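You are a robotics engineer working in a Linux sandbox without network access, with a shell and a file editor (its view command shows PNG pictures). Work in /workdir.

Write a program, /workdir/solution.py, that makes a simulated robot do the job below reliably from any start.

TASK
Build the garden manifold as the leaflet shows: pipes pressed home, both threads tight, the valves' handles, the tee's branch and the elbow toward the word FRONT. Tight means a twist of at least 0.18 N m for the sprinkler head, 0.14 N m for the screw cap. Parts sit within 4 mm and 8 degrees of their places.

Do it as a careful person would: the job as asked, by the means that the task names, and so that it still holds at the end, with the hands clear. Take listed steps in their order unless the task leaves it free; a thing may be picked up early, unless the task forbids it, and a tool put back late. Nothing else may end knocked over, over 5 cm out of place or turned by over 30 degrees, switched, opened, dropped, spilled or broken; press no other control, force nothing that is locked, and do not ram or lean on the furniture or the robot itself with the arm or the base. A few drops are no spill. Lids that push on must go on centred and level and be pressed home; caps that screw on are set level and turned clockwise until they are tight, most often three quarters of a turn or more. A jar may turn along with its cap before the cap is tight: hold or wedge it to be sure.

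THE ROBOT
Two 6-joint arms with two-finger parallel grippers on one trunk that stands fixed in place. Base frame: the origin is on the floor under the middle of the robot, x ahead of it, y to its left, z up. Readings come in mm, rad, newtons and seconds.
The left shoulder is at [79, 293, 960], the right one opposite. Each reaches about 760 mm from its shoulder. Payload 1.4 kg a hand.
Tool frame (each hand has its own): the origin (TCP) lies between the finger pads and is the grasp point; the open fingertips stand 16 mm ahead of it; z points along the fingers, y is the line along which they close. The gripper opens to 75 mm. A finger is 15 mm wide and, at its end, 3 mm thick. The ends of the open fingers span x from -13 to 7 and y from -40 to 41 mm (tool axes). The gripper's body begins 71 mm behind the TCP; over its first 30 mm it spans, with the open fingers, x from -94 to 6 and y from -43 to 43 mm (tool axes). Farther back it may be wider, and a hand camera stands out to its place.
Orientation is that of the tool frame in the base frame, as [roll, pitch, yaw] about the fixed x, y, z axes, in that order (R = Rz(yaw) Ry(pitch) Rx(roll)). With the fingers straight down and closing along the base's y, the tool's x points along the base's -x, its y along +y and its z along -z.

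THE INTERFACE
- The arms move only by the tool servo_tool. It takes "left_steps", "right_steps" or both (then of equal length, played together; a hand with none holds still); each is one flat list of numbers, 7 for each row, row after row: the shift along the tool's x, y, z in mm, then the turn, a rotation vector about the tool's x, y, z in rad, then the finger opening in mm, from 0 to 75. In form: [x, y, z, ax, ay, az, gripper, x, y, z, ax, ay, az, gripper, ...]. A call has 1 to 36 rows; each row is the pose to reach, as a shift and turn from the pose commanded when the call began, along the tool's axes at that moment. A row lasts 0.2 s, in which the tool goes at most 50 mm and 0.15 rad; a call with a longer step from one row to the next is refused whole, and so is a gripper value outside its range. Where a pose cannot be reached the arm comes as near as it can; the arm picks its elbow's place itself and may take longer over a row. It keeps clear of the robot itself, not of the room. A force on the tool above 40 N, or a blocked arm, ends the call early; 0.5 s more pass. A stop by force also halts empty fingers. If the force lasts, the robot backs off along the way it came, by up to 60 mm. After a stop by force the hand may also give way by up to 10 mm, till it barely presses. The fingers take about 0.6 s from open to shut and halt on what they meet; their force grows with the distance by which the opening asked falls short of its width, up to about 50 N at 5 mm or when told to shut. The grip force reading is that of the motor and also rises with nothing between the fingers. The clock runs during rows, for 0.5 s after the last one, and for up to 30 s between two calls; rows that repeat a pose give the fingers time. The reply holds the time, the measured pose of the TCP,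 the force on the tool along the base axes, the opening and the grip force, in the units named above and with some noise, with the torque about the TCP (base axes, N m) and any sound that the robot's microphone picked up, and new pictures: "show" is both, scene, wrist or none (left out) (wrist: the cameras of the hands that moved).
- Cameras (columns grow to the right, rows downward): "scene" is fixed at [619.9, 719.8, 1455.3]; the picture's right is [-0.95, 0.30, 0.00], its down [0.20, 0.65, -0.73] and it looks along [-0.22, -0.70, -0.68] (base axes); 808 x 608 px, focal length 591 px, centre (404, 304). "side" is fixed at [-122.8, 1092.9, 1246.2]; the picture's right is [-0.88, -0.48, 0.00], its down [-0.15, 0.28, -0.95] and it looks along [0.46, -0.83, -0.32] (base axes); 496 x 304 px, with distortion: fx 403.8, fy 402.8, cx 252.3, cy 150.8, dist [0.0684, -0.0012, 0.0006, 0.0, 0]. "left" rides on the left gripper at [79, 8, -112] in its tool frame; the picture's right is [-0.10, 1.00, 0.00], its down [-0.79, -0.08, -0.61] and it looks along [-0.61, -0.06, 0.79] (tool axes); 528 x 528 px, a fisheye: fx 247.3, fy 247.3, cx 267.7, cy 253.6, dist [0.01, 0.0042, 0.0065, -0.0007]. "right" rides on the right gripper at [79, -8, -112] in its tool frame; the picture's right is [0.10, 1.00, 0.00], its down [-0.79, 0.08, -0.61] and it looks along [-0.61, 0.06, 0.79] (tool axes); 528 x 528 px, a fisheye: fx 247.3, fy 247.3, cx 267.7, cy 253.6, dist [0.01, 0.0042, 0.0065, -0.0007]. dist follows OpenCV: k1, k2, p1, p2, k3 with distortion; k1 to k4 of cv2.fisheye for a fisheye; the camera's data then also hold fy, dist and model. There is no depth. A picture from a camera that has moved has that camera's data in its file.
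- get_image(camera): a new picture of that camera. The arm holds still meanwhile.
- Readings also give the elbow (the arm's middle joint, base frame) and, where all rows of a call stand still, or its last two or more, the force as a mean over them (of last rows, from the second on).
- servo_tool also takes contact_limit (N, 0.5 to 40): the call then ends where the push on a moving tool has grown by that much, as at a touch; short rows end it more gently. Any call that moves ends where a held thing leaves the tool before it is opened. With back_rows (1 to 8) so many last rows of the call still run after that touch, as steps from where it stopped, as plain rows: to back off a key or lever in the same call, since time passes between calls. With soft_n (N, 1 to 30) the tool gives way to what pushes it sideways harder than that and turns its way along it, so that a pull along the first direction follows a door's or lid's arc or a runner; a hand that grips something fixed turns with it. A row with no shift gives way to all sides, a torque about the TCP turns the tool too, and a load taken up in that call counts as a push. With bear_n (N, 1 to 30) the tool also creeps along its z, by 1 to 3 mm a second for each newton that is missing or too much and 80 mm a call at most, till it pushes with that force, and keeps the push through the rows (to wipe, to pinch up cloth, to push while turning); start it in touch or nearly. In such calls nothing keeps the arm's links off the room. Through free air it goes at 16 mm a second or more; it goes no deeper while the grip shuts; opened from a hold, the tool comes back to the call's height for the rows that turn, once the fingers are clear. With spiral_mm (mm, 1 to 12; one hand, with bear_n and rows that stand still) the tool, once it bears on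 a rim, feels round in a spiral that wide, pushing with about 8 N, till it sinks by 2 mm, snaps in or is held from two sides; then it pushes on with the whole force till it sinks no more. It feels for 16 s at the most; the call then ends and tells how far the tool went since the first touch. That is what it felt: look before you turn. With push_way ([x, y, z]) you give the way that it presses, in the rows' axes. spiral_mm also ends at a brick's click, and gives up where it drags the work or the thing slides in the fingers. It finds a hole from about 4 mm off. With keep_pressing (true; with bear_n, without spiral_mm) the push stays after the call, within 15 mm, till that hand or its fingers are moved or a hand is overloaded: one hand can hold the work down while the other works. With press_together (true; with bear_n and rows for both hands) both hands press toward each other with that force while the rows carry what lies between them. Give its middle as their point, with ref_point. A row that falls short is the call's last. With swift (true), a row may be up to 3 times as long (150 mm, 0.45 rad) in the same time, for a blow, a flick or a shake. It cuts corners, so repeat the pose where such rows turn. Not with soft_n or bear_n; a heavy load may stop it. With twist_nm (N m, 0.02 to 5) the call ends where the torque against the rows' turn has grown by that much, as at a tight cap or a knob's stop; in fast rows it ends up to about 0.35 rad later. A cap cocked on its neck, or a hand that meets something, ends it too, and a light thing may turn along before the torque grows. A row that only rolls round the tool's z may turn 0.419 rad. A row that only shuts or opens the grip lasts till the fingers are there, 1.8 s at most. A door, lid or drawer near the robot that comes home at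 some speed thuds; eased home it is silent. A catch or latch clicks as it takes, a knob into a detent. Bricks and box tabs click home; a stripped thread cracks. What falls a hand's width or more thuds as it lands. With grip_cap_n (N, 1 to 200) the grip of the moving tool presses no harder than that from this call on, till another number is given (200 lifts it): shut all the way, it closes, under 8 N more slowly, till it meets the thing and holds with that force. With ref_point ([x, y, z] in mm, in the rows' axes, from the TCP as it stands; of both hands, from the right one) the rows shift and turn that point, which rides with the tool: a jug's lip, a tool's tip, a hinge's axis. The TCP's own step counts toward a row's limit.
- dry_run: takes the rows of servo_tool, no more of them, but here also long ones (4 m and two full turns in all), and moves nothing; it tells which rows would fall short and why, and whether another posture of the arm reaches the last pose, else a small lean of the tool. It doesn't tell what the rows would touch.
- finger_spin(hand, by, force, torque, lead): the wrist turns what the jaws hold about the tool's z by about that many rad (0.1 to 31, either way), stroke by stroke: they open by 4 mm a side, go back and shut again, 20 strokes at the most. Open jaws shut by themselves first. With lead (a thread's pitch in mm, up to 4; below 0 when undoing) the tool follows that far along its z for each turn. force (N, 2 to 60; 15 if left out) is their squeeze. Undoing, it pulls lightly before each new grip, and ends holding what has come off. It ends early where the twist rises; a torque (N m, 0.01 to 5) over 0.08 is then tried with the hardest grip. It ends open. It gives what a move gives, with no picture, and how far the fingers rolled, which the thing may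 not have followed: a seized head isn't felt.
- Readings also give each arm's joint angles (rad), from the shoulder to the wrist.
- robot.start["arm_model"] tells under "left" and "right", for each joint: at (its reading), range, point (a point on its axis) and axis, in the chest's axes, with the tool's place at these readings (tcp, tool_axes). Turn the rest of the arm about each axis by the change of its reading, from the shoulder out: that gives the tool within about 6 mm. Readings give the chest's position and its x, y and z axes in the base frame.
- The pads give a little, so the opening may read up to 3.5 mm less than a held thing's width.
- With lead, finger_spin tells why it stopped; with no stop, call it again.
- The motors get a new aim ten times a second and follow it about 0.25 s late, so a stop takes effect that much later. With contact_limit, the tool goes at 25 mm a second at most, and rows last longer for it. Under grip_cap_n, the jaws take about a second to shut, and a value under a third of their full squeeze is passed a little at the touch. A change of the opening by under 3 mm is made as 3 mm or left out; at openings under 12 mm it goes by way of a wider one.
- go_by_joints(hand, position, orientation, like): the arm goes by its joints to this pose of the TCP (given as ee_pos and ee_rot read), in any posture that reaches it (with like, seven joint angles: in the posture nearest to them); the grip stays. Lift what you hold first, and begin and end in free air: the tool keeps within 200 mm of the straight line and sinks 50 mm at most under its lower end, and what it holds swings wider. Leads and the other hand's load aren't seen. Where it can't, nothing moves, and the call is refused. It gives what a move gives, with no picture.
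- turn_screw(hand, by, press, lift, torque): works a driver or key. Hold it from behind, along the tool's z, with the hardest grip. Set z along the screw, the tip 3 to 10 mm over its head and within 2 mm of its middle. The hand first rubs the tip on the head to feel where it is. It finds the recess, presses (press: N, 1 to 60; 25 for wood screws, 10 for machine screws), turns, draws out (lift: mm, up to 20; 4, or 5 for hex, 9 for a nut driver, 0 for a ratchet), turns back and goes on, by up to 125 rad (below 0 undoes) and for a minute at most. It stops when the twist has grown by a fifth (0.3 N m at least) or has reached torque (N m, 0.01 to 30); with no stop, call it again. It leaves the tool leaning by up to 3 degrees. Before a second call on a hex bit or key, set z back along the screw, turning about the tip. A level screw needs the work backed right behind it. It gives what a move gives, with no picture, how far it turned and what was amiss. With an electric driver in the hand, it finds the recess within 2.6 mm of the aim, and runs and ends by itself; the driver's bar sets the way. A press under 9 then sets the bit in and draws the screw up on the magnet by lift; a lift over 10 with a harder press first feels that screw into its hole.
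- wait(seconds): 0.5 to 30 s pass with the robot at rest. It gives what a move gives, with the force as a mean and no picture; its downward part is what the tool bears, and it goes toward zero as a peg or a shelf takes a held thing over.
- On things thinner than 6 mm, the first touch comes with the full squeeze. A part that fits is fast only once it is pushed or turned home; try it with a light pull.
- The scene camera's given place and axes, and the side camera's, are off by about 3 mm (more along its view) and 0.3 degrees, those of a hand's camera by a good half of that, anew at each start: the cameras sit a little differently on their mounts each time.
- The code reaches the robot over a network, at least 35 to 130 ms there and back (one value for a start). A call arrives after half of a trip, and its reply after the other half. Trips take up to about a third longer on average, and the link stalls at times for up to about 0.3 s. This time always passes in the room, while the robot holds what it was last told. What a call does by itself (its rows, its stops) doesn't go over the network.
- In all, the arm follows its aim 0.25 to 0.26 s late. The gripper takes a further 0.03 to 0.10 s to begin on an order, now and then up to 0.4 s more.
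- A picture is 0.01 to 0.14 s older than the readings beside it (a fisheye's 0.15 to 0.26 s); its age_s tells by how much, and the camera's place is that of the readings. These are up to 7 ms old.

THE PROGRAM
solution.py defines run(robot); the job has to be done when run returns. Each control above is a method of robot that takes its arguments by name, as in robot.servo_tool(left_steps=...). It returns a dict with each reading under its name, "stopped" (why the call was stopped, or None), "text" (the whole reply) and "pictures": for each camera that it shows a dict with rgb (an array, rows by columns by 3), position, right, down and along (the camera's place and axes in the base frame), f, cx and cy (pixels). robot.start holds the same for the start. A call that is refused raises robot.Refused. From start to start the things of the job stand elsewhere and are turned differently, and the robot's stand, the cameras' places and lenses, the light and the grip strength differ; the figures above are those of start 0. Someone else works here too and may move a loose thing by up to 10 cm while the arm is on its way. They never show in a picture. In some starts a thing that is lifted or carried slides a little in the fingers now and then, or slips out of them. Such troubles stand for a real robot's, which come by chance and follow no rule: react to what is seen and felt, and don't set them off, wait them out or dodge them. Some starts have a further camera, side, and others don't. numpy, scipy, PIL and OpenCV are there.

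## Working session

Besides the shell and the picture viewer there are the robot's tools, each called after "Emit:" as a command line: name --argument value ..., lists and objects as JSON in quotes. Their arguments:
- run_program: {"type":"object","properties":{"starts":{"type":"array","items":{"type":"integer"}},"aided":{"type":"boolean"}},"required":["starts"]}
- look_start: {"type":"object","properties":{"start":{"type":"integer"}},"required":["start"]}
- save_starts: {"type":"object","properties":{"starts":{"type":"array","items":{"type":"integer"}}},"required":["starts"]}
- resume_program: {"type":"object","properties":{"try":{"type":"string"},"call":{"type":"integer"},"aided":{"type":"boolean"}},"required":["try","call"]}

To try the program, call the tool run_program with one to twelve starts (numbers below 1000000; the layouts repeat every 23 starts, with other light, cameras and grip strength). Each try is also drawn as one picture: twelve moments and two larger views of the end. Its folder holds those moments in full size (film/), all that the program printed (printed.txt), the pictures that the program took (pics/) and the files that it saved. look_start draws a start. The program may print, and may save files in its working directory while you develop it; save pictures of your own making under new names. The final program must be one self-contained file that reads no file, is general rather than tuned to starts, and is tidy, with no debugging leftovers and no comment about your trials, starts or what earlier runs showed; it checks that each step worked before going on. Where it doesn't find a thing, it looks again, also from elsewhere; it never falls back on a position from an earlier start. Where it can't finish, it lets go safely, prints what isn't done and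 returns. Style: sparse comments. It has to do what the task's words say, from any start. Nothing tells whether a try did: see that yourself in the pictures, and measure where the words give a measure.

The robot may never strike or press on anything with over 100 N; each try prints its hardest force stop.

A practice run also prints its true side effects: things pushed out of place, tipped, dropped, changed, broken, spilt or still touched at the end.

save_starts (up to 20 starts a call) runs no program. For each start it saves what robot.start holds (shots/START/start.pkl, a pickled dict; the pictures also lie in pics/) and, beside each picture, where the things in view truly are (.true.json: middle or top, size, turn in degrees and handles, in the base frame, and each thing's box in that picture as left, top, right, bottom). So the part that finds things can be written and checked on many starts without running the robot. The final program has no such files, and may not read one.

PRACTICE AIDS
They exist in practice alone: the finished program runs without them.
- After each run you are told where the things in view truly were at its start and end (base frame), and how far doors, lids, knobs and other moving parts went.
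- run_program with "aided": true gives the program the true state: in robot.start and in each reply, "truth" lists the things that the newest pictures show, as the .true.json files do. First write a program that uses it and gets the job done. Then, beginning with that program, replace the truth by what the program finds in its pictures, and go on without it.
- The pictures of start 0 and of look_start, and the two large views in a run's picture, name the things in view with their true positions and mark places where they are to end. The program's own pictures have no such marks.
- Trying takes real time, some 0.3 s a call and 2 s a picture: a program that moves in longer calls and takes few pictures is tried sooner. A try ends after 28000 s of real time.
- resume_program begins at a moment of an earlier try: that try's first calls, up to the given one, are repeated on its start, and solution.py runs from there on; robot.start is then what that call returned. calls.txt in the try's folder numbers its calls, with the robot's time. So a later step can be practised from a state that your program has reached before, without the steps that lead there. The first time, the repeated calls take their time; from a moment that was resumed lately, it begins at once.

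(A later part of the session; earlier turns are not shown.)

```bash
cd /workdir; wc -l src/*.py; cat mk.sh; cat src/q_fit.py
```

```text
    91 src/a_geometry.py
   147 src/b_shapes.py
    90 src/bb_parts.py
    65 src/c_camera.py
    88 src/cc_colour.py
    76 src/d_outline.py
    54 src/e_kinematics.py
    72 src/f_match.py
   133 src/g_world.py
   238 src/h_arm.py
    64 src/i_clear.py
   114 src/j_grips.py
   354 src/k_find.py
    66 src/l_paths.py
   256 src/m_cell.py
   176 src/n_routes.py
    58 src/o_joints.py
   243 src/p_hands.py
   335 src/q_fit.py
   241 src/r_job.py
  2961 total
#!/bin/bash
# mk.sh experiment.py : solution.py = src + experiment
cat src/*.py > solution.py; for f in "$@"; do echo >> solution.py; echo >> solution.py; cat $f >> solution.py; done
python -c "import ast;ast.parse(open('solution.py').read())"


# ---------------------------------------------------------------- putting a part in its place and making it fast

NUDGE = spread((1.2, 1.2, 0.05), (0.15, 0.15, 0.3))
ASIDE = np.stack(np.meshgrid(*[np.arange(-4, 4.1, 0.25)] * 2), -1)
GUIDED = spread((0.6, 0.6, 99), (1, 1, 999))
TIGHT, ASKEW = 0.3, 3.5 * DEG


class Fitter(Hands):

    def review(self, arm, goal, untouched=True):
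        """Looks at the part and at the header, both of which a touch may have shifted."""
        self.world.doubt(self.header, NUDGE)
        seen = self.watch(arm)
        views = [arm.view] + [eye.view for eye in self.arms if eye is self.watcher]
        if self.sureness(self.header, *views) < SURE / 2 > self.sureness(goal.parent, *views):
            self.mislay(self.header)
            raise Trouble('the header is not where it was')
        # once touched, a loose part below may hang on this one till that is lowered again
        if untouched and goal.below and missing(goal.parent, views, self.world.bodies):
            raise Trouble('the %s is not seen in its place' % goal.parent.name)
        if not seen:
            raise Trouble('the %s is not seen between the fingers' % self.held(arm).name)

    def review_guided(self, goal):
        """The same where the part is on its way down its place."""
        part = goal.part
        self.world.doubt(self.header, NUDGE)
        self.world.doubt(part, self.in_hand(part.holder, part, SLIDE))
        self.world.measure(part, goal.on_axis(part), self.world.sensitivity(goal.parent), GUIDED)
        part.holder.look()
        self.second_look(part.holder)

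    def enter(self, goal, part, side, k):
        """Taps the part onto its mouth, each time where the mouth is then likeliest to be, till it goes in."""
        arm = self.arms[side]

        def aim(height, aside=(0, 0)):
            return shifted(goal.seat() @ SPINS[k], [*aside, goal.depth + height]) @ inverse(part.T) @ arm.T

        self.trying = [(arm, aim(-goal.depth))]
        self.travel(arm, aim(HOVER), look=True)
        self.stand_by(arm, part, goal.parent)
        creep, belief = np.zeros(2), (1 + dot(ASIDE, ASIDE) / 1.5) ** -2
        for attempt in range(8):
            self.review(arm, goal, untouched=not attempt)
            self.move(arm, aim(8), pace=6, look=True)
            self.second_look(arm)
            for _ in range(3):
                aside = ASIDE.reshape(-1, 2)[cv2.GaussianBlur(belief, (0, 0), 2.5).argmax()]
                for _ in range(3):
                    arm.go(shifted(arm.T, 4 * UP), aim(12, aside - creep), aim(3.5, aside - creep), pace=4)
                    over = goal.miss(part)[:2]
                    creep += 0.6 * np.clip(over - aside, -2, 2)
                    if norm(over - aside) < 0.7:
                        break
                arm.touch(shifted(arm.T, -(goal.miss(part)[2] + 4.5) * UP))
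                *landed, height = goal.miss(part)
                if height > 4 and arm.strained():
                    raise Trouble('the %s hand has met something' % arm.hand)
                if height > 4:
                    # it has met the mouth early, so it has slid down in the fingers
                    self.world.put(part, shifted(part.T, -height * UP), self.in_hand(arm, part, 4 * SLIDE), arm)
                    break
                for again in (False, True):
                    if height > -3 and not (again and arm.force[2] > 2.5):
                        arm.touch(shifted(arm.T, -UP), force=4)
                        height = goal.height(part)
                if height < -3 and norm(goal.miss(part)[:2]) < 4.5:
                    goal.part, goal.snapped, arm.sounds = part, False, ''
                    return
                off = ASIDE - (2 * over + landed) / 3
                belief *= 1 - 0.75 * np.exp(-dot(off, off) / 0.8)
            self.move(arm, shifted(arm.T, 6 * UP), aim(12), pace=6)
        if part.name == 'elbow':
            self.swap_ends(part)
        raise Trouble('the %s does not go into its place' % part.name)

    def find_fitted(self, goal, views):
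        """Finds how a fitted part is turned, or the washer caught; returns whether the part may be there."""
        part, riders = goal.part, [(body, body.T) for body in self.parts if body.holder is goal.part]
        others = [body for body in self.world.bodies if body is not part]
        poses = [part.T] + [goal.on_axis(part, -goal.depth)] * int(goal.miss(part)[2] > 2.5 - goal.depth)
        if HOLDS[part.name][0] == 1:
            poses = [T @ spin for T in poses for spin in turn(2, np.radians(np.arange(0, 360, 8)))]
        if part.name == 'washer':
            leans = turn(2, np.arange(8) * np.pi / 4) @ turn(1, 18 * DEG)
            poses = [goal.seat(), goal.on_axis(part, 0), *goal.on_axis(part, -4) @ leans]
        # where the front is hidden all turns look alike, so the present one counts for more
        body = max((Body(part.name, part.shape, T) for T in poses), key=lambda body: evidence(body, views, others)[0]
                   - 8 * (abs(wrap(goal.askew(body) - goal.askew(part))) > DEG))
        refine(body, views, others, spread((0.7, 0.7, 1.5), (0.7, 0.7, 6)))
        part.sureness = sureness(body, views, others)
        if part.sureness > SURE / 2:
            self.world.put(part, goal.on_axis(body), spread(0.4, (0.5, 0.5, 2)), goal.parent)
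            for rider, T in riders:
                self.world.put(rider, T, spread(0.4, (0.5, 0.5, 2)), part)
        return part.sureness > PLAIN if part.name == 'washer' else not missing(body, views, others)

    def leave(self, goal, height=None, back=BACK):
        """Lets go of the part, which stays on the manifold with its foot at this height."""
        part = goal.part
        arm = part.holder
        arm.relax()
        self.world.put(part, goal.on_axis(part, height), spread((0.3, 0.3, 0.7), (0.5, 0.5, 5)), goal.parent)
        self.world.doubt(self.header, NUDGE)
        self.let_go(arm, arm.gap + PLAY, back)
        if back and not self.find_fitted(goal, self.second_look(arm)):
            raise Trouble('the %s is not seen in its place' % part.name)

    def back_out(self, goal, reason):
        part, goal.part = goal.part, None
        part.holder.go(shifted(part.holder.T, (25 - min(goal.miss(part)[2], 0)) * UP), pace=6)
        raise Trouble('the %s %s' % (part.name, reason))

    def sink(self, goal):
        """Lets the part slide down as far as it goes with little force; returns whether it has gone well in."""
        part, arm = goal.part, goal.part.holder
        for force in (0, 4, 8):
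            arm.touch(goal.on_axis(part, -goal.depth) @ inverse(part.T) @ arm.T, force=force)
            if goal.miss(part)[2] < 3 - goal.depth or norm(goal.miss(part)[:2]) > 6:
                break
        self.review_guided(goal)
        if goal.miss(part)[2] > -4 or (goal.miss(part)[2] > -8 and norm(goal.miss(part)[:2]) > 2.5):
            self.back_out(goal, 'sticks on its way in')
        return goal.miss(part)[2] < -8

    def turn_part(self, goal, angle, force=0.0, lift=0.0):
        part, arm = goal.part, goal.part.holder
        angles = np.linspace(0, angle, int(abs(angle) / 0.08) + 2)
        poses = goal.on_axis(part) @ turn(2, angles) @ inverse(part.T) @ arm.T
        return arm.touch(*([*shifted(poses, lift * UP), poses[-1]] if lift else poses[1:]), force=force, pace=20)

    def regrip(self, goal, angle):
        """Takes the part anew, in the best way to turn it by the angle and then press it."""
        part = goal.part
        if isinstance(part.holder, Arm):
            self.leave(goal, -goal.depth)
            angle = -goal.askew(part)
        grips, poses = Grips(part), part.T @ kind_of(part.name).alike[:HOLDS[part.name][0]]
        for share in (1, 0.5, 0.2):
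            stations = [Station(self, grips, poses @ turn(2, turned), 0, work, tilts=(0, 100))
                        for turned, work in ((0, 0), (share * angle, 2))]
            cost, choice = cheapest(stations)
            if np.isfinite(cost):
                self.grab(part, stations[0], *choice)
                part.holder.sounds = ''
                return
        raise Trouble('no way to take hold of the ' + part.name)

    def face_front(self, goal):
        for _ in range(10):
            angle = -goal.askew(goal.part)
            if abs(angle) < 2 * DEG:
                return
            if abs(angle) > 8 * DEG:
                if abs(self.free_turn(goal)) < 7 * DEG:
                    self.regrip(goal, angle)
                angle = self.free_turn(goal) or np.clip(angle, -7 * DEG, 7 * DEG)
            # resting on its stub, the elbow would take the valve below round with it
            self.turn_part(goal, angle, lift=8 * (goal.name == 'elbow' and abs(angle) > 4 * DEG))
            self.review_guided(goal)
        if abs(goal.askew(goal.part)) > 5 * DEG:
            raise Trouble('the %s does not turn to the front' % goal.name)

    def free_turn(self, goal):
        """How far the hand can turn the part toward the front as it holds it."""
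        part, arm, angles = goal.part, goal.part.holder, np.linspace(0, -goal.askew(goal.part), 13)
        q, margin = arm.joints(goal.on_axis(part) @ turn(2, angles) @ inverse(part.T) @ arm.T)
        obstacles = [body for body in self.in_way_of(arm) if body is not part]
        gaps = room(arm, q, np.vstack([finger_balls(arm.gap)[ROOTS], PALM, WRIST, CAMERA]), obstacles)
        free = (margin > min(margin[0] - 0.01, 0.05)) & (gaps > min(gaps[0] - 1, 4))
        return angles[np.cumprod(free).sum() - 1]

    def press(self, goal):
        """Presses harder and harder till the part is home; only a pipe that is nearly down gets the full force."""
        arm = goal.part.holder
        q, forces = arm.q, list(range(12, 41, 4))
        while True:
            goal.snapped |= 'snap' in arm.sounds
            left = goal.miss(goal.part)[2] + goal.depth
            if left < -12 and not goal.snapped:
                self.back_out(goal, 'has missed its place')
            if goal.home() or not forces or arm.stopped or (forces[0] > 16 and (left > 6 or goal.name not in PIPES)):
                return
            arm.pulse(q, forces.pop(0))

    def press_home(self, goal):
        part = goal.part
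        for _ in range(4):
            if not isinstance(part.holder, Arm):
                if goal.home() and abs(goal.askew(part)) < ASKEW:
                    return
                self.regrip(goal, -goal.askew(part))
            if self.sink(goal):
                self.face_front(goal)
                self.press(goal)
            self.leave(goal, -goal.depth if goal.home() else None)
        raise Trouble('the %s does not stay in its place' % goal.name)

    def hook_on(self, goal, part, side, k):
        """Lowers the washer, leaning, so that its free side goes over the thread."""
        arm = self.arms[side]

        def aim(height):
            return goal.over_mouth(height, 3, HOOK)[k] @ inverse(part.T) @ arm.T

        self.trying = [(arm, aim(0))]
        self.travel(arm, aim(HOVER + 5), look=True)
        self.stand_by(arm, part, goal.parent)
        self.review(arm, goal)
        self.move(arm, aim(14), pace=6, look=True)
        self.second_look(arm)
        self.close_in(arm, lambda: aim(11), 1.5)
        arm.touch(aim(2))
        goal.part = part

    def seat_washer(self, goal):
        """Draws the hooked washer against the thread, which centres it, and lets it drop."""
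        part, arm = goal.part, goal.part.holder
        if not isinstance(arm, Arm):
            return
        k = round(goal.spin(part) / (2 * np.pi) * len(SPINS)) % len(SPINS)
        back, lowest = (goal.seat() @ SPINS[k])[:3, 1], np.inf

        def aim(height, lean):
            return goal.over_mouth(height, -2, lean)[k] @ inverse(part.T) @ arm.T

        for strokes in [[(0, HOOK, 0), (-1, HOOK, 1.5), (-1, RELEASE, 1.5)]] + [[(-1, HOOK, 1.5), (-1, RELEASE, 1.5)]] * 2:
            for height, lean, force in strokes:
                if not arm.slipped():
                    arm.touch(aim(height, lean), force=force, pull=2 * back)
                    lowest = min(lowest, goal.miss(part)[2])
            if arm.slipped():
                # the thread has drawn it out of the fingers
                arm.go(shifted(arm.T, 10 * UP), aim(9, RELEASE), aim(1, RELEASE), pace=6)
                break
            arm.relax()
            if norm(goal.miss(part)[:2]) > 6 or not -8 < goal.miss(part)[2] < 1 or lowest > -1.5:
                self.back_out(goal, 'has not caught on the thread')
            arm.hold(arm.gap + 8, rows=1)
            arm.hold(0, rows=1)
            arm.hold()
            if arm.slipped():
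                break
        else:
            self.back_out(goal, 'does not drop')
        # it may hang askew on the thread, so the shut fingers pat it down
        arm.touch(shifted(arm.T, 1.5 * back), shifted(arm.T, 1.5 * back - 7 * UP))
        arm.go(shifted(arm.T, 17 * UP), pace=6)
        self.leave(goal, -goal.depth)

    def screw_tight(self, goal):
        part, below = goal.part, goal.parent
        if isinstance(part.holder, Arm):
            part.holder.touch(shifted(part.holder.T, -2 * UP), force=3)
            self.turn_part(goal, -0.2, 3)
            self.review_guided(goal)
            if goal.miss(part)[2] > -2.5:
                self.back_out(goal, 'has not caught on the thread')
            self.leave(goal)
        turns = Station(self, Grips(part), goal.seat() @ NOTCHES, 0, 0.3, tilts=(0, 100))
        if below is self.header:
            return self.tighten(goal, turns, *widest_sweep(turns.checked()))
        # the adaptor would turn along on its pipe, so the other hand holds it
        holds = Station(self, Grips(below), below.T @ kind_of(below.name).alike, 0, tilts=(90, 115))
        worth, sweep, hold = steadied_sweep(turns, holds)
        if np.isinf(worth):
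            raise Trouble('no way to hold the %s and turn the %s' % (below.name, part.name))
        arm, width = self.arms[hold[0]], holds.grips.widths[hold[2]]
        self.reach_for(arm, below, inverse(below.T) @ holds.tool(*hold[1:]), width + holds.play[hold])
        self.pinch(arm, below, width)
        self.parked.add(arm)
        self.watcher = arm
        try:
            self.tighten(goal, turns, worth, sweep)
        finally:
            self.parked.discard(arm)
            self.watcher = None
            self.let_go(arm, width + holds.play[hold])

    def tighten(self, goal, station, worth, sweep):
        """Turns the part clockwise, stroke by stroke, till two strokes in a row have ended on a high twist."""
        if np.isinf(worth):
            raise Trouble('no way to turn the ' + goal.name)
        part, (side, k, g, steps) = goal.part, sweep
        arm, grip, width = self.arms[side], station.grips.tools[g], station.grips.widths[g]
        free, tight = [0.06] * 3, 0

        def turned():
            return (k * NOTCH - goal.spin(part) + 1) % (2 * np.pi) - 1

        def rewind():
            self.world.put(part, goal.on_axis(part) @ turn(2, turned()), spread(0.5, (1, 1, 0.1)), goal.parent)

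        def stroke(rise):
            rises = [rise]
            while turned() < steps * NOTCH - 0.05 and len(rises) < 30:
                if not self.turn_part(goal, -min(0.1 if rises[-1] > 0.12 else 0.35, steps * NOTCH - turned()), 3):
                    break
                rises.append(arm.torque[2] - np.median(free))
                # a weak grip slips before the full twist is reached
                if rises[-1] > TIGHT or (len(rises) > 4 and min(rises[-4:]) > 0.7 * TIGHT):
                    return True, rises[-1]
                free.extend([arm.torque[2]] * int(rises[-1] < 0.12))
            return False, rises[-1]

        def leeway(count, way):
            return min(count, arm.within_reach(arm.joints(part.T @ NOTCHES[way * np.arange(1, count + 2)] @ grip)[0]) - 1)

        # the hand sets to in the middle of its sweep, from where the robot can tell how far it gets either way
        k -= steps // 2
        rewind()
        self.reach_for(arm, part, grip, width + PLAY)
        back, ahead = leeway(steps // 2, 1), leeway(steps - steps // 2, -1)
        k, steps, rise = k + back, back + ahead, 0.0
        if steps < 2:
            raise Trouble('no room to turn the ' + part.name)
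        for _ in range(int(10 * np.pi / (steps * NOTCH)) + 2):
            self.grasp(arm, part, grip, width)
            firm, rise = stroke(rise)
            tight = (tight + 1) * firm
            self.leave(goal, back=BACK * (tight > 1))
            if tight > 1:
                if goal.miss(part)[2] > 3 - goal.depth:
                    raise Trouble('the %s jams before it is down' % part.name)
                return
            self.move(arm, shifted(arm.T, 4 * UP))
            way = shifted(part.T, 4 * UP) @ turn(2, np.linspace(0, turned(), steps + 1)) @ grip
            rewind()
            self.move(arm, *way[1:], look=True)
            self.close_in(arm, lambda: part.T @ grip, 1.8)
        raise Trouble('the %s does not get tight' % part.name)
```

```bash
cd /workdir; cat src/r_job.py; cat src/m_cell.py
```

```text
# ---------------------------------------------------------------- the job

FIRST_OUTLET = (OUTLETS[0], 0, 0)


class Job(Fitter):

    def __init__(self, robot):
        super().__init__(robot)
        self.goals, self.berths, tops = [], [], {}
        for name, outlet in LEAFLET:
            self.goals.append(Goal(self.header, name, outlet, tops.get(outlet)))
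            if name != 'washer':
                tops[outlet] = self.goals[-1]

    def berth(self):
        """A pose for the header, close to where it stands, in which both hands get at the sprinkler's outlet."""
        header, skin = self.header, kind_of('header').skin
        x, y, yaw = (a.ravel() for a in np.meshgrid(*[np.arange(-36, 37, 9)] * 2, np.radians(np.arange(-20, 21, 5))))
        poses = shifted(header.T @ turn(2, yaw), np.c_[x, y, 0 * x])
        reach = np.max([norm(apply(poses, [FIRST_OUTLET])[:, 0, :2] - shoulder(hand)[:2]) for hand in SIDES], 0)
        costs = np.maximum(reach, 665) + 0.15 * np.hypot(x, y) + 45 * np.abs(yaw) + 15 * (x ** 2 + y ** 2 + yaw ** 2 > 0)
        obstacles = self.obstacles(header)

        def gaps(T):
            hull = carried(T, skin)
            return np.array([min(hull[:, 0].min() - self.table[0, 0], 20)]
                            + [min(clearance(hull, [body], -np.inf), 24 if body in self.parts else 10) for body in obstacles])

        # it hinges in the fingers, so it may follow the outlet with only half of the turn
        lagging = poses @ pose(FIRST_OUTLET) @ turn(2, -yaw / 2) @ inverse(pose(FIRST_OUTLET))
        spare, near = gaps(header.T) - 1, np.maximum(np.hypot(x, y), norm((lagging - header.T)[:, :3, 3])) < 40
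        return next(poses[k] for k in np.argsort(costs) if near[k] and (gaps(poses[k]) > spare).all())

    def draw_header(self, berth):
        """Slides the header there by the first outlet."""
        header, grips = self.header, Grips(self.header)
        if norm(apply(berth - header.T, FIRST_OUTLET)) < 15:
            return
        stations = [Station(self, grips, T[None]) for T in (header.T, berth)]
        cost, (side, _, g) = cheapest(stations)
        if np.isinf(cost):
            return
        arm, grip, width = self.arms[side], grips.tools[g], grips.widths[g]
        self.reach_for(arm, header, grip, width + PLAY)
        self.pinch(arm, header, width)
        aim = berth @ inverse(header.T) @ arm.T
        try:
            for force in (0, 2, 4, 6, 9, 12):
                way = (aim - arm.T)[:3, 3] * [1, 1, 0]
                if norm(way) > 5 and not arm.touch(aim, pull=force * unit(way), pace=5):
                    break
        finally:
            self.world.put(header, shifted(berth, (arm.T - aim)[:3, 3] * [1, 1, 0]), spread((3, 3, 0.3), (0.15, 0.15, 4)))
            arm.relax()
            self.let_go(arm, width + PLAY)
        self.find_header()

    def advance(self, goal):
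        """Takes a part that suits the goal one step nearer to it."""
        if self.berths:
            return self.draw_header(self.berths.pop())
        for arm in self.arms:
            if self.held(arm) and self.held(arm).name != goal.name:
                self.put_away(arm)
        parts = [part for part in self.parts if isinstance(part.holder, Arm)]
        parts = parts or [part for part in self.loose() if part.name == goal.name]
        if not parts:
            return self.fell_in(goal) or self.seek(goal.name)
        (_, route), part = min(((plan(self, part, goal), part) for part in parts), key=lambda option: option[0][0])
        if not route:
            # a doubtful find is looked at again and then passed over, till it is clear that there is no better one
            if part in self.unproven and goal.troubles < 5:
                (self.disown if goal.troubles else self.mislay)(part)
            elif not part.holder:
                if not self.shove(part) and goal.troubles % 2 and self.make_room(part):
                    return
                self.mislay(part)
            raise Trouble('no way to bring the %s to its place' % goal.name)
        station, (side, k, grip) = route[0]
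        if not part.holder:
            self.take(part, station, side, k, grip)
        elif station.work:
            (self.hook_on if goal.name == 'washer' else self.enter)(goal, part, side, k)
        else:
            self.set_down(part, station, side, k, grip)

    def make_room(self, part):
        """Takes away a neighbour that may be in the way of taking this part."""
        for other in sorted(self.loose(), key=lambda other: norm(other.centre - part.centre))[1:]:
            if norm(other.centre - part.centre) < 130:
                start = start_station(self, Grips(other))
                cost, choice = cheapest([start])
                if np.isfinite(cost):
                    self.take(other, start, *choice)
                    return True

    def fell_in(self, goal):
        """Whether a part that got lost over its place has dropped into it."""
        for part, point in list(self.last_seen.items()):
            if part.name == goal.name and part not in self.world.bodies and norm(point - goal.seat()[:3, 3]) < 100:
                goal.part, goal.snapped = part, False
                self.world.put(part, goal.seat(), spread(0.5, (0.5, 0.5, 5)), goal.parent)
                self.inspect(goal.outlet)
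                if part in self.world.bodies and part.sureness > PLAIN:
                    return True
                self.mislay(part)
                goal.part, self.last_seen[part] = None, point

    def discover(self, parts, area):
        """Returns whether any of the parts is found there; a doubtful find is unproven till the fingers have it."""
        lost = self.search(parts, area)
        found = set(parts) - set(lost)
        self.unproven = (self.unproven - found) | {part for part in found if part.sureness < CERTAIN + 0.03}
        return bool(found)

    def seek(self, name):
        """Looks for a missing part where it was last seen, or else by its board, and then all over the table."""
        parts = [part for part in self.parts if part.name == name and part not in self.world.bodies]
        areas = [around(self.last_seen[part], 135) for part in parts if part in self.last_seen] or [self.home_area(name)]
        (x0, y0), (x1, y1) = self.table
        areas += [np.array([[x0, y], [x1, y + (y1 - y0) / 3]]) for y in np.linspace(y0, y1, 4)[:3]]
        for area in areas:
            if self.discover(parts, area):
                return
        self.decoys, self.slant = [], 0.2 - 1.5 * np.clip(self.slant, -0.4, 0.4)
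        raise Lost('the %s was not found' % name)

    def recover(self, goal):
        """After a mishap, frees the hands from the manifold and makes sure where things are."""
        touched = goal.part is not None
        for arm in self.arms:
            part = self.held(arm)
            touched |= norm(apply(inverse(self.header.T), arm.T[:3, 3]) / (330, 150, 350)) < 1
            if part and arm.slipped():
                self.mislay(part)
            elif part and part is goal.part:
                with suppress(Trouble):
                    self.leave(goal)
            elif arm.strained() or (part and norm(goal.miss(part)) < 20):
                with suppress(NoWay):
                    arm.go(shifted(arm.T @ pose([0, 0, 0 if part else -BACK]), 20 * UP), pace=6)
            if not self.held(arm) and arm.opening < 35:
                arm.hold(45, rows=1)
        self.park_both()
        if touched or self.header not in self.world.bodies:
            self.find_header()
            self.inspect(goal.outlet)
        for arm in self.arms:
            if self.held(arm) and goal.troubles % 2 == 0:
                self.put_away(arm)

    def inspect(self, outlet):
        """Looks from two sides at what stands on an outlet; the goals that are not met are open again."""
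        goals = [goal for goal in self.goals if goal.outlet == outlet and goal.part in self.world.bodies
                 and isinstance(goal.part.holder, Body)]
        if not goals:
            return
        self.world.doubt(self.header, NUDGE)
        views = self.look_at([(goals[-1].part.T[:3, 3] - 15 * UP, swing, 0.6, 170) for swing in (-0.5, 0.5)])
        seen = False
        for goal in goals[::-1]:
            seen |= goal.snapped
            if not seen or HOLDS[goal.name][0] == 1:
                seen = self.find_fitted(goal, views) or seen
            if not seen:
                self.mislay(goal.part)
            goal.done = goal.done and seen and abs(goal.askew(goal.part)) < ASKEW + 2 * DEG

    def install(self, goal):
        mishap, self.failed = False, []
        for _ in range(60):
            try:
                if mishap:
                    mishap = False
                    self.recover(goal)
                if goal.parent not in self.world.bodies:
                    return
                if goal.part not in self.world.bodies:
                    goal.part = None
                    self.advance(goal)
                    continue
                {'screw cap': self.screw_tight, 'sprinkler head': self.screw_tight,
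                 'washer': self.seat_washer}.get(goal.name, self.press_home)(goal)
                goal.done = True
                return
            except Trouble as trouble:
                mishap, goal.troubles = True, goal.troubles + (3 if isinstance(trouble, Lost) else 1)
                self.failed, self.trying = self.failed + self.trying, []
                if goal.troubles > 11:
                    raise
                print('Trying again: %s.' % trouble)
        raise Trouble('the %s does not get to its place' % goal.name)

    def survey(self):
        self.find_boards()
        for names in (PIPES, FITTINGS):
            self.discover([part for part in self.parts if part.name in names], self.home_area(names[0]))
        self.find_header()
        for part in self.loose():
            if overlap(part, self.header) > 0.1:
                self.world.forget(part)
        for name in sorted({part.name for part in self.parts if part not in self.world.bodies}):
            with suppress(Trouble):
                self.seek(name)
        self.berths = [self.berth()] * 2

    def open_goals(self):
        return [goal for goal in self.goals if not goal.done]

    def build(self):
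        for _ in range(6):
            while self.open_goals():
                self.install(self.open_goals()[0])
            for outlet in range(len(OUTLETS)):
                self.inspect(outlet)
            if not self.open_goals():
                return
        raise Trouble('the parts do not stay in their places')

    def withdraw(self):
        """Sets down what a hand still has, and takes both hands away."""
        for arm in self.arms:
            if self.held(arm):
                with suppress(Trouble):
                    self.put_away(arm)
        self.park_both()


def run(robot):
    job = Job(robot)
    for steps in ((job.survey, job.build), (job.withdraw,)):
        try:
            for step in steps:
                step()
        except (Trouble, robot.Refused) as trouble:
            print('Stopped: %s.' % trouble)
    if job.open_goals():
        print('Not done: %s.' % ', '.join(goal.name for goal in job.open_goals()))


# ---------------------------------------------------------------- the work place: moving about and looking

FITTINGS = ['screw cap', 'adaptor', 'blue valve', 'red valve', 'tee', 'washer', 'sprinkler head', 'hose tail', 'elbow',
            'stop end']
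PIPES = ['long pipe'] * 2 + ['short pipe'] * 2 + ['stub pipe'] * 3
GAZE = np.array([-0.17, 0, 0.985])
AT_REST = spread((2, 2, 0.4), (2, 2, 3))
# the sureness from which a thing counts as seen: one that is expected, any other, and one that needs no closer look
SURE, PLAIN, CERTAIN = 0.1, 0.18, 0.25


def around(point, half):
    return np.array([point[:2] - half, point[:2] + half])


def gazing(arm, point, swing, tilt, distance):
    """Tool poses at which the hand's camera sees the point just over the fingertips."""
    T = leaning(bearing(arm, point) + swing, tilt)
    return shifted(T, point - distance[:, None] * (T[:, :3, :3] @ GAZE) - (T @ arm.mount)[:, :3, 3])


class Cell:
    """Both arms and all that is known of the things before them."""

    def __init__(self, robot):
        self.world = World()
        self.arms = [Arm(robot, self.world, hand) for hand in SIDES]
        self.parts = [Body(name, SHAPES[name], np.eye(4)) for name in FITTINGS + PIPES]
        self.slabs = {name: Body(name, SHAPES[name], np.eye(4)) for name in SLABS}
        self.header, self.zones, self.spots, self.parked = self.slabs['header'], [], [], set()
        self.table, self.last_seen = np.array([[230.0, -650], [680, 650]]), {}
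        self.watcher, self.unproven, self.ghosts, self.decoys = None, set(), [], []
        self.trying, self.failed, self.slant = [], [], 0.3

    def other(self, arm):
        return self.arms[arm is self.arms[0]]

    def held(self, arm):
        return next((part for part in self.parts if part.holder is arm), None)

    def loose(self):
        return [part for part in self.parts if part in self.world.bodies and not part.holder]

    def obstacles(self, *but):
        """Things at rest, those that have got out of sight on the manifold, and the room kept free."""
        bodies = self.world.bodies + [part for part in self.ghosts if part not in self.world.bodies]
        return [body for body in bodies if body not in but and not isinstance(body.holder, Arm)] + self.zones

    def in_way_of(self, arm):
        other = self.other(arm)
        return self.obstacles() + other.bulk(other.q, other.gap) + [part for part in self.parts if part.holder is other]

    def load(self, arm, opening=None):
        """Balls that cover the hand and what it holds."""
        part = self.held(arm)
        if part:
            return np.vstack([hand_balls(arm.gap), carried(inverse(arm.T) @ part.T, kind_of(part.name).skin)])
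        return np.vstack([hand_balls(arm.gap), hand_balls(opening or arm.gap)])

    def travel(self, arm, T, opening=None, look=False, alone=True):
        """Takes the tool to T by a clear way; the other arm first makes room if this one is to be alone."""
        if alone:
            self.park(self.other(arm))
        goal, margin = arm.joints(T)
        if margin < 0:
            raise NoWay('out of reach of the %s arm' % arm.hand)
        path = path_to(arm, goal, self.load(arm, opening), self.in_way_of(arm), self.held(arm) and self.table[0, 0] + 25)
        self.parked.discard(arm)
        if arm is self.watcher:
            self.watcher = None
        if not arm.follow(path, opening=opening, look=look) or arm.strained():
            raise Trouble('the %s arm was stopped on its way' % arm.hand)

    def park(self, arm):
        if arm not in self.parked:
            self.travel(arm, pose([270, 450 * SIDES[arm.hand], 1030]) @ leaning(0, 10 * DEG), alone=False)
            self.parked.add(arm)

    def park_both(self):
        with suppress(NoWay):
            self.park(self.arms[0])
        for arm in self.arms[::-1]:
            self.park(arm)

    def lookout(self, arm, point, swing, tilt, distance):
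        """A pose from which the hand's camera has the point in plain view, if there is one."""
        far, tilts = (a.ravel() for a in np.meshgrid(distance + np.arange(0, 150, 20), tilt + np.arange(0, 0.8, 0.08),
                                                     indexing='ij'))
        T = gazing(arm, point, swing, tilts, far)
        q, margin = arm.joints(T)
        obstacles = self.in_way_of(arm)
        for k in np.flatnonzero(margin > 0.1):
            if room(arm, q[k:k + 1], self.load(arm, OPEN), obstacles) > 16:
                return T[k]

    def stand_by(self, arm, part, *below):
        """Brings the other hand's camera to see the part, and the things below it, from the side."""
        other, point = self.other(arm), part.centre - 10 * UP
        if other is self.watcher or self.held(other):
            return
        swings, tilts, distances = (a.ravel() for a in np.meshgrid(np.arange(-1, 1.1, 0.2), np.arange(0.3, 1.5, 0.2),
                                                                   np.arange(170, 400, 35.0)))
        T = gazing(other, point, swings, tilts, distances)
        q, margin = other.joints(T)
        eyes = other.camera(T)[:, :3, 3]
        worth = (margin > 0.1) * norm(np.cross(unit(point - eyes), unit(point - arm.view.eye))) ** 2 / distances
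        if part.name == 'washer':
            worth *= 0.1 + np.abs(unit(point - eyes)[:, 2])
        lowered = arm.joints(shifted(arm.T, -45 * UP) @ pose([0, 0, -15]))[0]
        working, load = arm.bulk(arm.q, 50) + arm.bulk(lowered, 50) + [part], self.load(other, OPEN)
        wide = load + [0, 0, 0, 10 + 3 * len(self.failed)]
        screens = self.obstacles(part, *below) + arm.bulk(arm.q, arm.gap)
        skin = apply(part.T, kind_of(part.name).skin[::5, :3])
        targets, best = [skin, skin * [1, 1, 0] + (skin[:, 2].min() - 30) * UP], (0, None)
        for k in np.argsort(-worth):
            if worth[k] <= best[0]:
                break
            if room(other, q[k:k + 1], load, self.obstacles()) > 16 and room(other, q[k:k + 1], wide, working) > 20:
                shown = [np.mean(cast(screens, eyes[k], unit(points - eyes[k]))[0] > norm(points - eyes[k])) for points in targets]
                best = max(best, (worth[k] * shown[0] * (0.3 + 0.7 * shown[1]), k), key=lambda option: option[0])
        if best[0]:
            with suppress(NoWay):
                self.travel(other, T[best[1]], OPEN, alone=False)
                self.watcher = other

    def second_look(self, arm):
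        """Adds the other hand's picture, if it stands by, to the one that this hand has just taken."""
        if self.watcher is not self.other(arm):
            return [arm.view]
        self.watcher.look()
        arm.view.T = arm.camera()
        return [arm.view, self.watcher.view]

    def try_view(self, arm, T, alone=True):
        with suppress(NoWay):
            self.travel(arm, T, None if self.held(arm) else OPEN, look=True, alone=alone)
            return True

    def look_at(self, shots):
        """Pictures of places, each given as point, swing, tilt and distance."""
        taken = []
        for point, *how in shots:
            for arm in sorted(self.arms, key=lambda arm: norm(point - shoulder(arm.hand))):
                T = self.lookout(arm, point, *how)
                if T is not None and self.try_view(arm, T, point[1] * SIDES[arm.hand] < 150):
                    base = min((b for b in self.slabs.values() if b in self.world.bodies), key=lambda b: norm(b.centre - point))
                    taken.append((arm.view, base, inverse(base.T)))
                    break
        return [view.moved(base.T @ then) for view, base, then in taken]

    def sight(self, arm, body, seen):
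        """Takes in a board or the header as found in the arm's last picture."""
        if body not in self.world.bodies:
            flat = pose([*seen.T[:2, 3], TABLE_Z]) @ turn(2, np.arctan2(seen.T[1, 0], seen.T[0, 0]))
            self.world.put(body, flat, spread((60, 60, 0.3), (0.15, 0.15, 20)))
        self.world.measure(body, seen.T, arm.sensitivity(camera=True), spread(3, 0.8))
        self.world.observe(arm, arm.view)

    def find_boards(self):
        names = ['pipe board', 'fittings board']
        for x, y, z, sure in ((370, 330, 1000, 0.5), (350, 400, 1030, 0.45), (400, 280, 1020, 0.35), (320, 350, 980, 0.25)):
            seen = []
            for arm in self.arms:
                side = SIDES[arm.hand]
                self.travel(arm, pose([x, y * side, z]) @ leaning(0, 10 * DEG), OPEN, look=True, alone=False)
                seen.append([find_slab(name, arm.view, around(np.array([470, 370 * side]), 170), 10, 3.5) for name in names])
            pair = max([seen[0][0], seen[1][1]], [seen[0][1], seen[1][0]], key=lambda pair: sum(b.sureness for b in pair))
            if min(board.sureness for board in pair) > sure:
                break
        else:
            raise Trouble('the two boards were not found')
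        for arm, board in zip(self.arms, pair):
            self.sight(arm, self.slabs[board.name], board)
        left, right = (self.slabs[board.name].T[:3, 3] for board in pair)
        self.table = np.array([[(left[0] + right[0]) / 2 - 168, right[1] - 185], [(left[0] + right[0]) / 2 + 160, left[1] + 190]])
        self.zones = surroundings(left, right)

    def find_header(self):
        """Finds the header with each hand in turn, and free spots on the table before it."""
        area = np.array([[self.table[0, 0] + 80, -150], [self.table[1, 0] - 40, 170]])
        if self.header.slots is not None:
            area = around(self.header.T[:3, 3], 110)
        self.park_both()
        manifold = [part for part in self.parts if part.storey()]
        self.zones.append(Body('room', Shape(box(area[:, 0], area[:, 1] + [-170, 170], (TABLE_Z, self.summit()), UNKNOWN)), np.eye(4)))
        self.world.bodies = [body for body in self.world.bodies if body not in manifold + [self.header]]
        try:
            for arm in self.arms:
                any(self.spy_header(arm, area, swing) for swing in (0.5, 0.2, 0.8))
        finally:
            self.zones.pop()
            self.world.bodies += manifold
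            self.world.refresh()
        if self.header not in self.world.bodies:
            raise Trouble('the header was not found')

    def spy_header(self, arm, area, swing):
        T = self.lookout(arm, np.r_[area.mean(0), TABLE_Z], swing * SIDES[arm.hand], 0.3, 340)
        if T is None or not self.try_view(arm, T):
            return False
        seen = find_slab('header', arm.view, area, 5, 1.5, [self.header.T] * (self.header.slots is not None))
        if seen.sureness < 0.35 or (self.header in self.world.bodies and seen.T[:3, 0] @ self.header.T[:3, 0] < 0):
            return False
        self.sight(arm, self.header, seen)
        self.spots = self.spots or self.free_spots(arm.view)
        return True

    def summit(self):
        return max([TABLE_Z + 95] + [apply(p.T, p.shape.points)[:, 2].max() for p in self.parts if isinstance(p.holder, Body)])

    def free_spots(self, view):
        ring = np.array([(x, y, 0) for x in range(-30, 31, 10) for y in range(-30, 31, 10)])
        spots = [np.array([x, y, TABLE_Z]) for x in self.table[0, 0] + np.array([45, 85, 130]) for y in range(-140, 211, 70)]
        return [spot for spot in spots if view.inside(view.project(spot + ring)).all()
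                and np.mean(view.palette.suits(sample(view.rgb, view.project(spot + ring)), TABLE) > 0.03) > 0.8]

    def search(self, parts, area):
        """Looks for these parts within the area, and closer at those it is not sure of; returns the ones not found."""
        parts, area, inspected = list(parts), np.clip(area, *self.table), []
        for part in parts:
            self.world.forget(part)
        top = TABLE_Z + BOARD_TOP + 2 * max(part.shape.half.max() for part in parts)
        self.zones.append(Body('room', Shape(box(*area.T, (TABLE_Z, top), UNKNOWN)), np.eye(4)))
        try:
            xs, ys = (np.linspace(low, high, 2 * max(2, round((high - low) / 140)) + 1)[1::2] for low, high in area.T)
            views = self.look_at([(np.array([x, y, TABLE_Z + 20]), self.slant * (-1) ** (i + j), 0.1 + 0.2 * (x > xs[0]), 200)
                                  for j, y in enumerate(ys) for i, x in enumerate(xs[::(-1) ** j])])
            for looks in range(5):
                names, doubtful = [part.name for part in parts], []
                # a find that is still doubtful from close by has to beat the next best place
                names += sorted(set(names)) * (looks == 1)
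                for body in find(names, views, self.world.bodies + self.decoys, area, self.zones[:-1]):
                    part = next((part for part in parts if part.name == body.name), None)
                    upright = body.T[2, 2] > 0.99 and body.T[2, 3] > TABLE_Z + 5
                    close = any(norm(body.centre - point) < 30 for point in inspected)
                    if part and body.sureness > (SURE if close and looks > 1 else CERTAIN) and (upright or close):
                        self.world.put(part, settled(body, self.world.bodies), about_middle(body, AT_REST))
                        part.sureness = body.sureness
                        self.ghosts = [ghost for ghost in self.ghosts if ghost is not part]
                        parts.remove(part)
                    elif part and not close:
                        doubtful.append(body.centre)
                if not parts or (looks > 1 and not doubtful):
                    break
                inspected += doubtful
                views += self.look_at([(point, swing, 0.45, 160) for point in doubtful for swing in (-0.8, 0.8)])
        finally:
            self.zones.pop()
        return parts

    def home_area(self, name):
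        """The board that parts of this name are laid out on, and the table next to it."""
        board = self.slabs['pipe board' if name in PIPES else 'fittings board']
        return around(board.T[:3, 3], np.abs(board.T[:2, :2]) @ board.shape.half[:2] + (45, 85))
```

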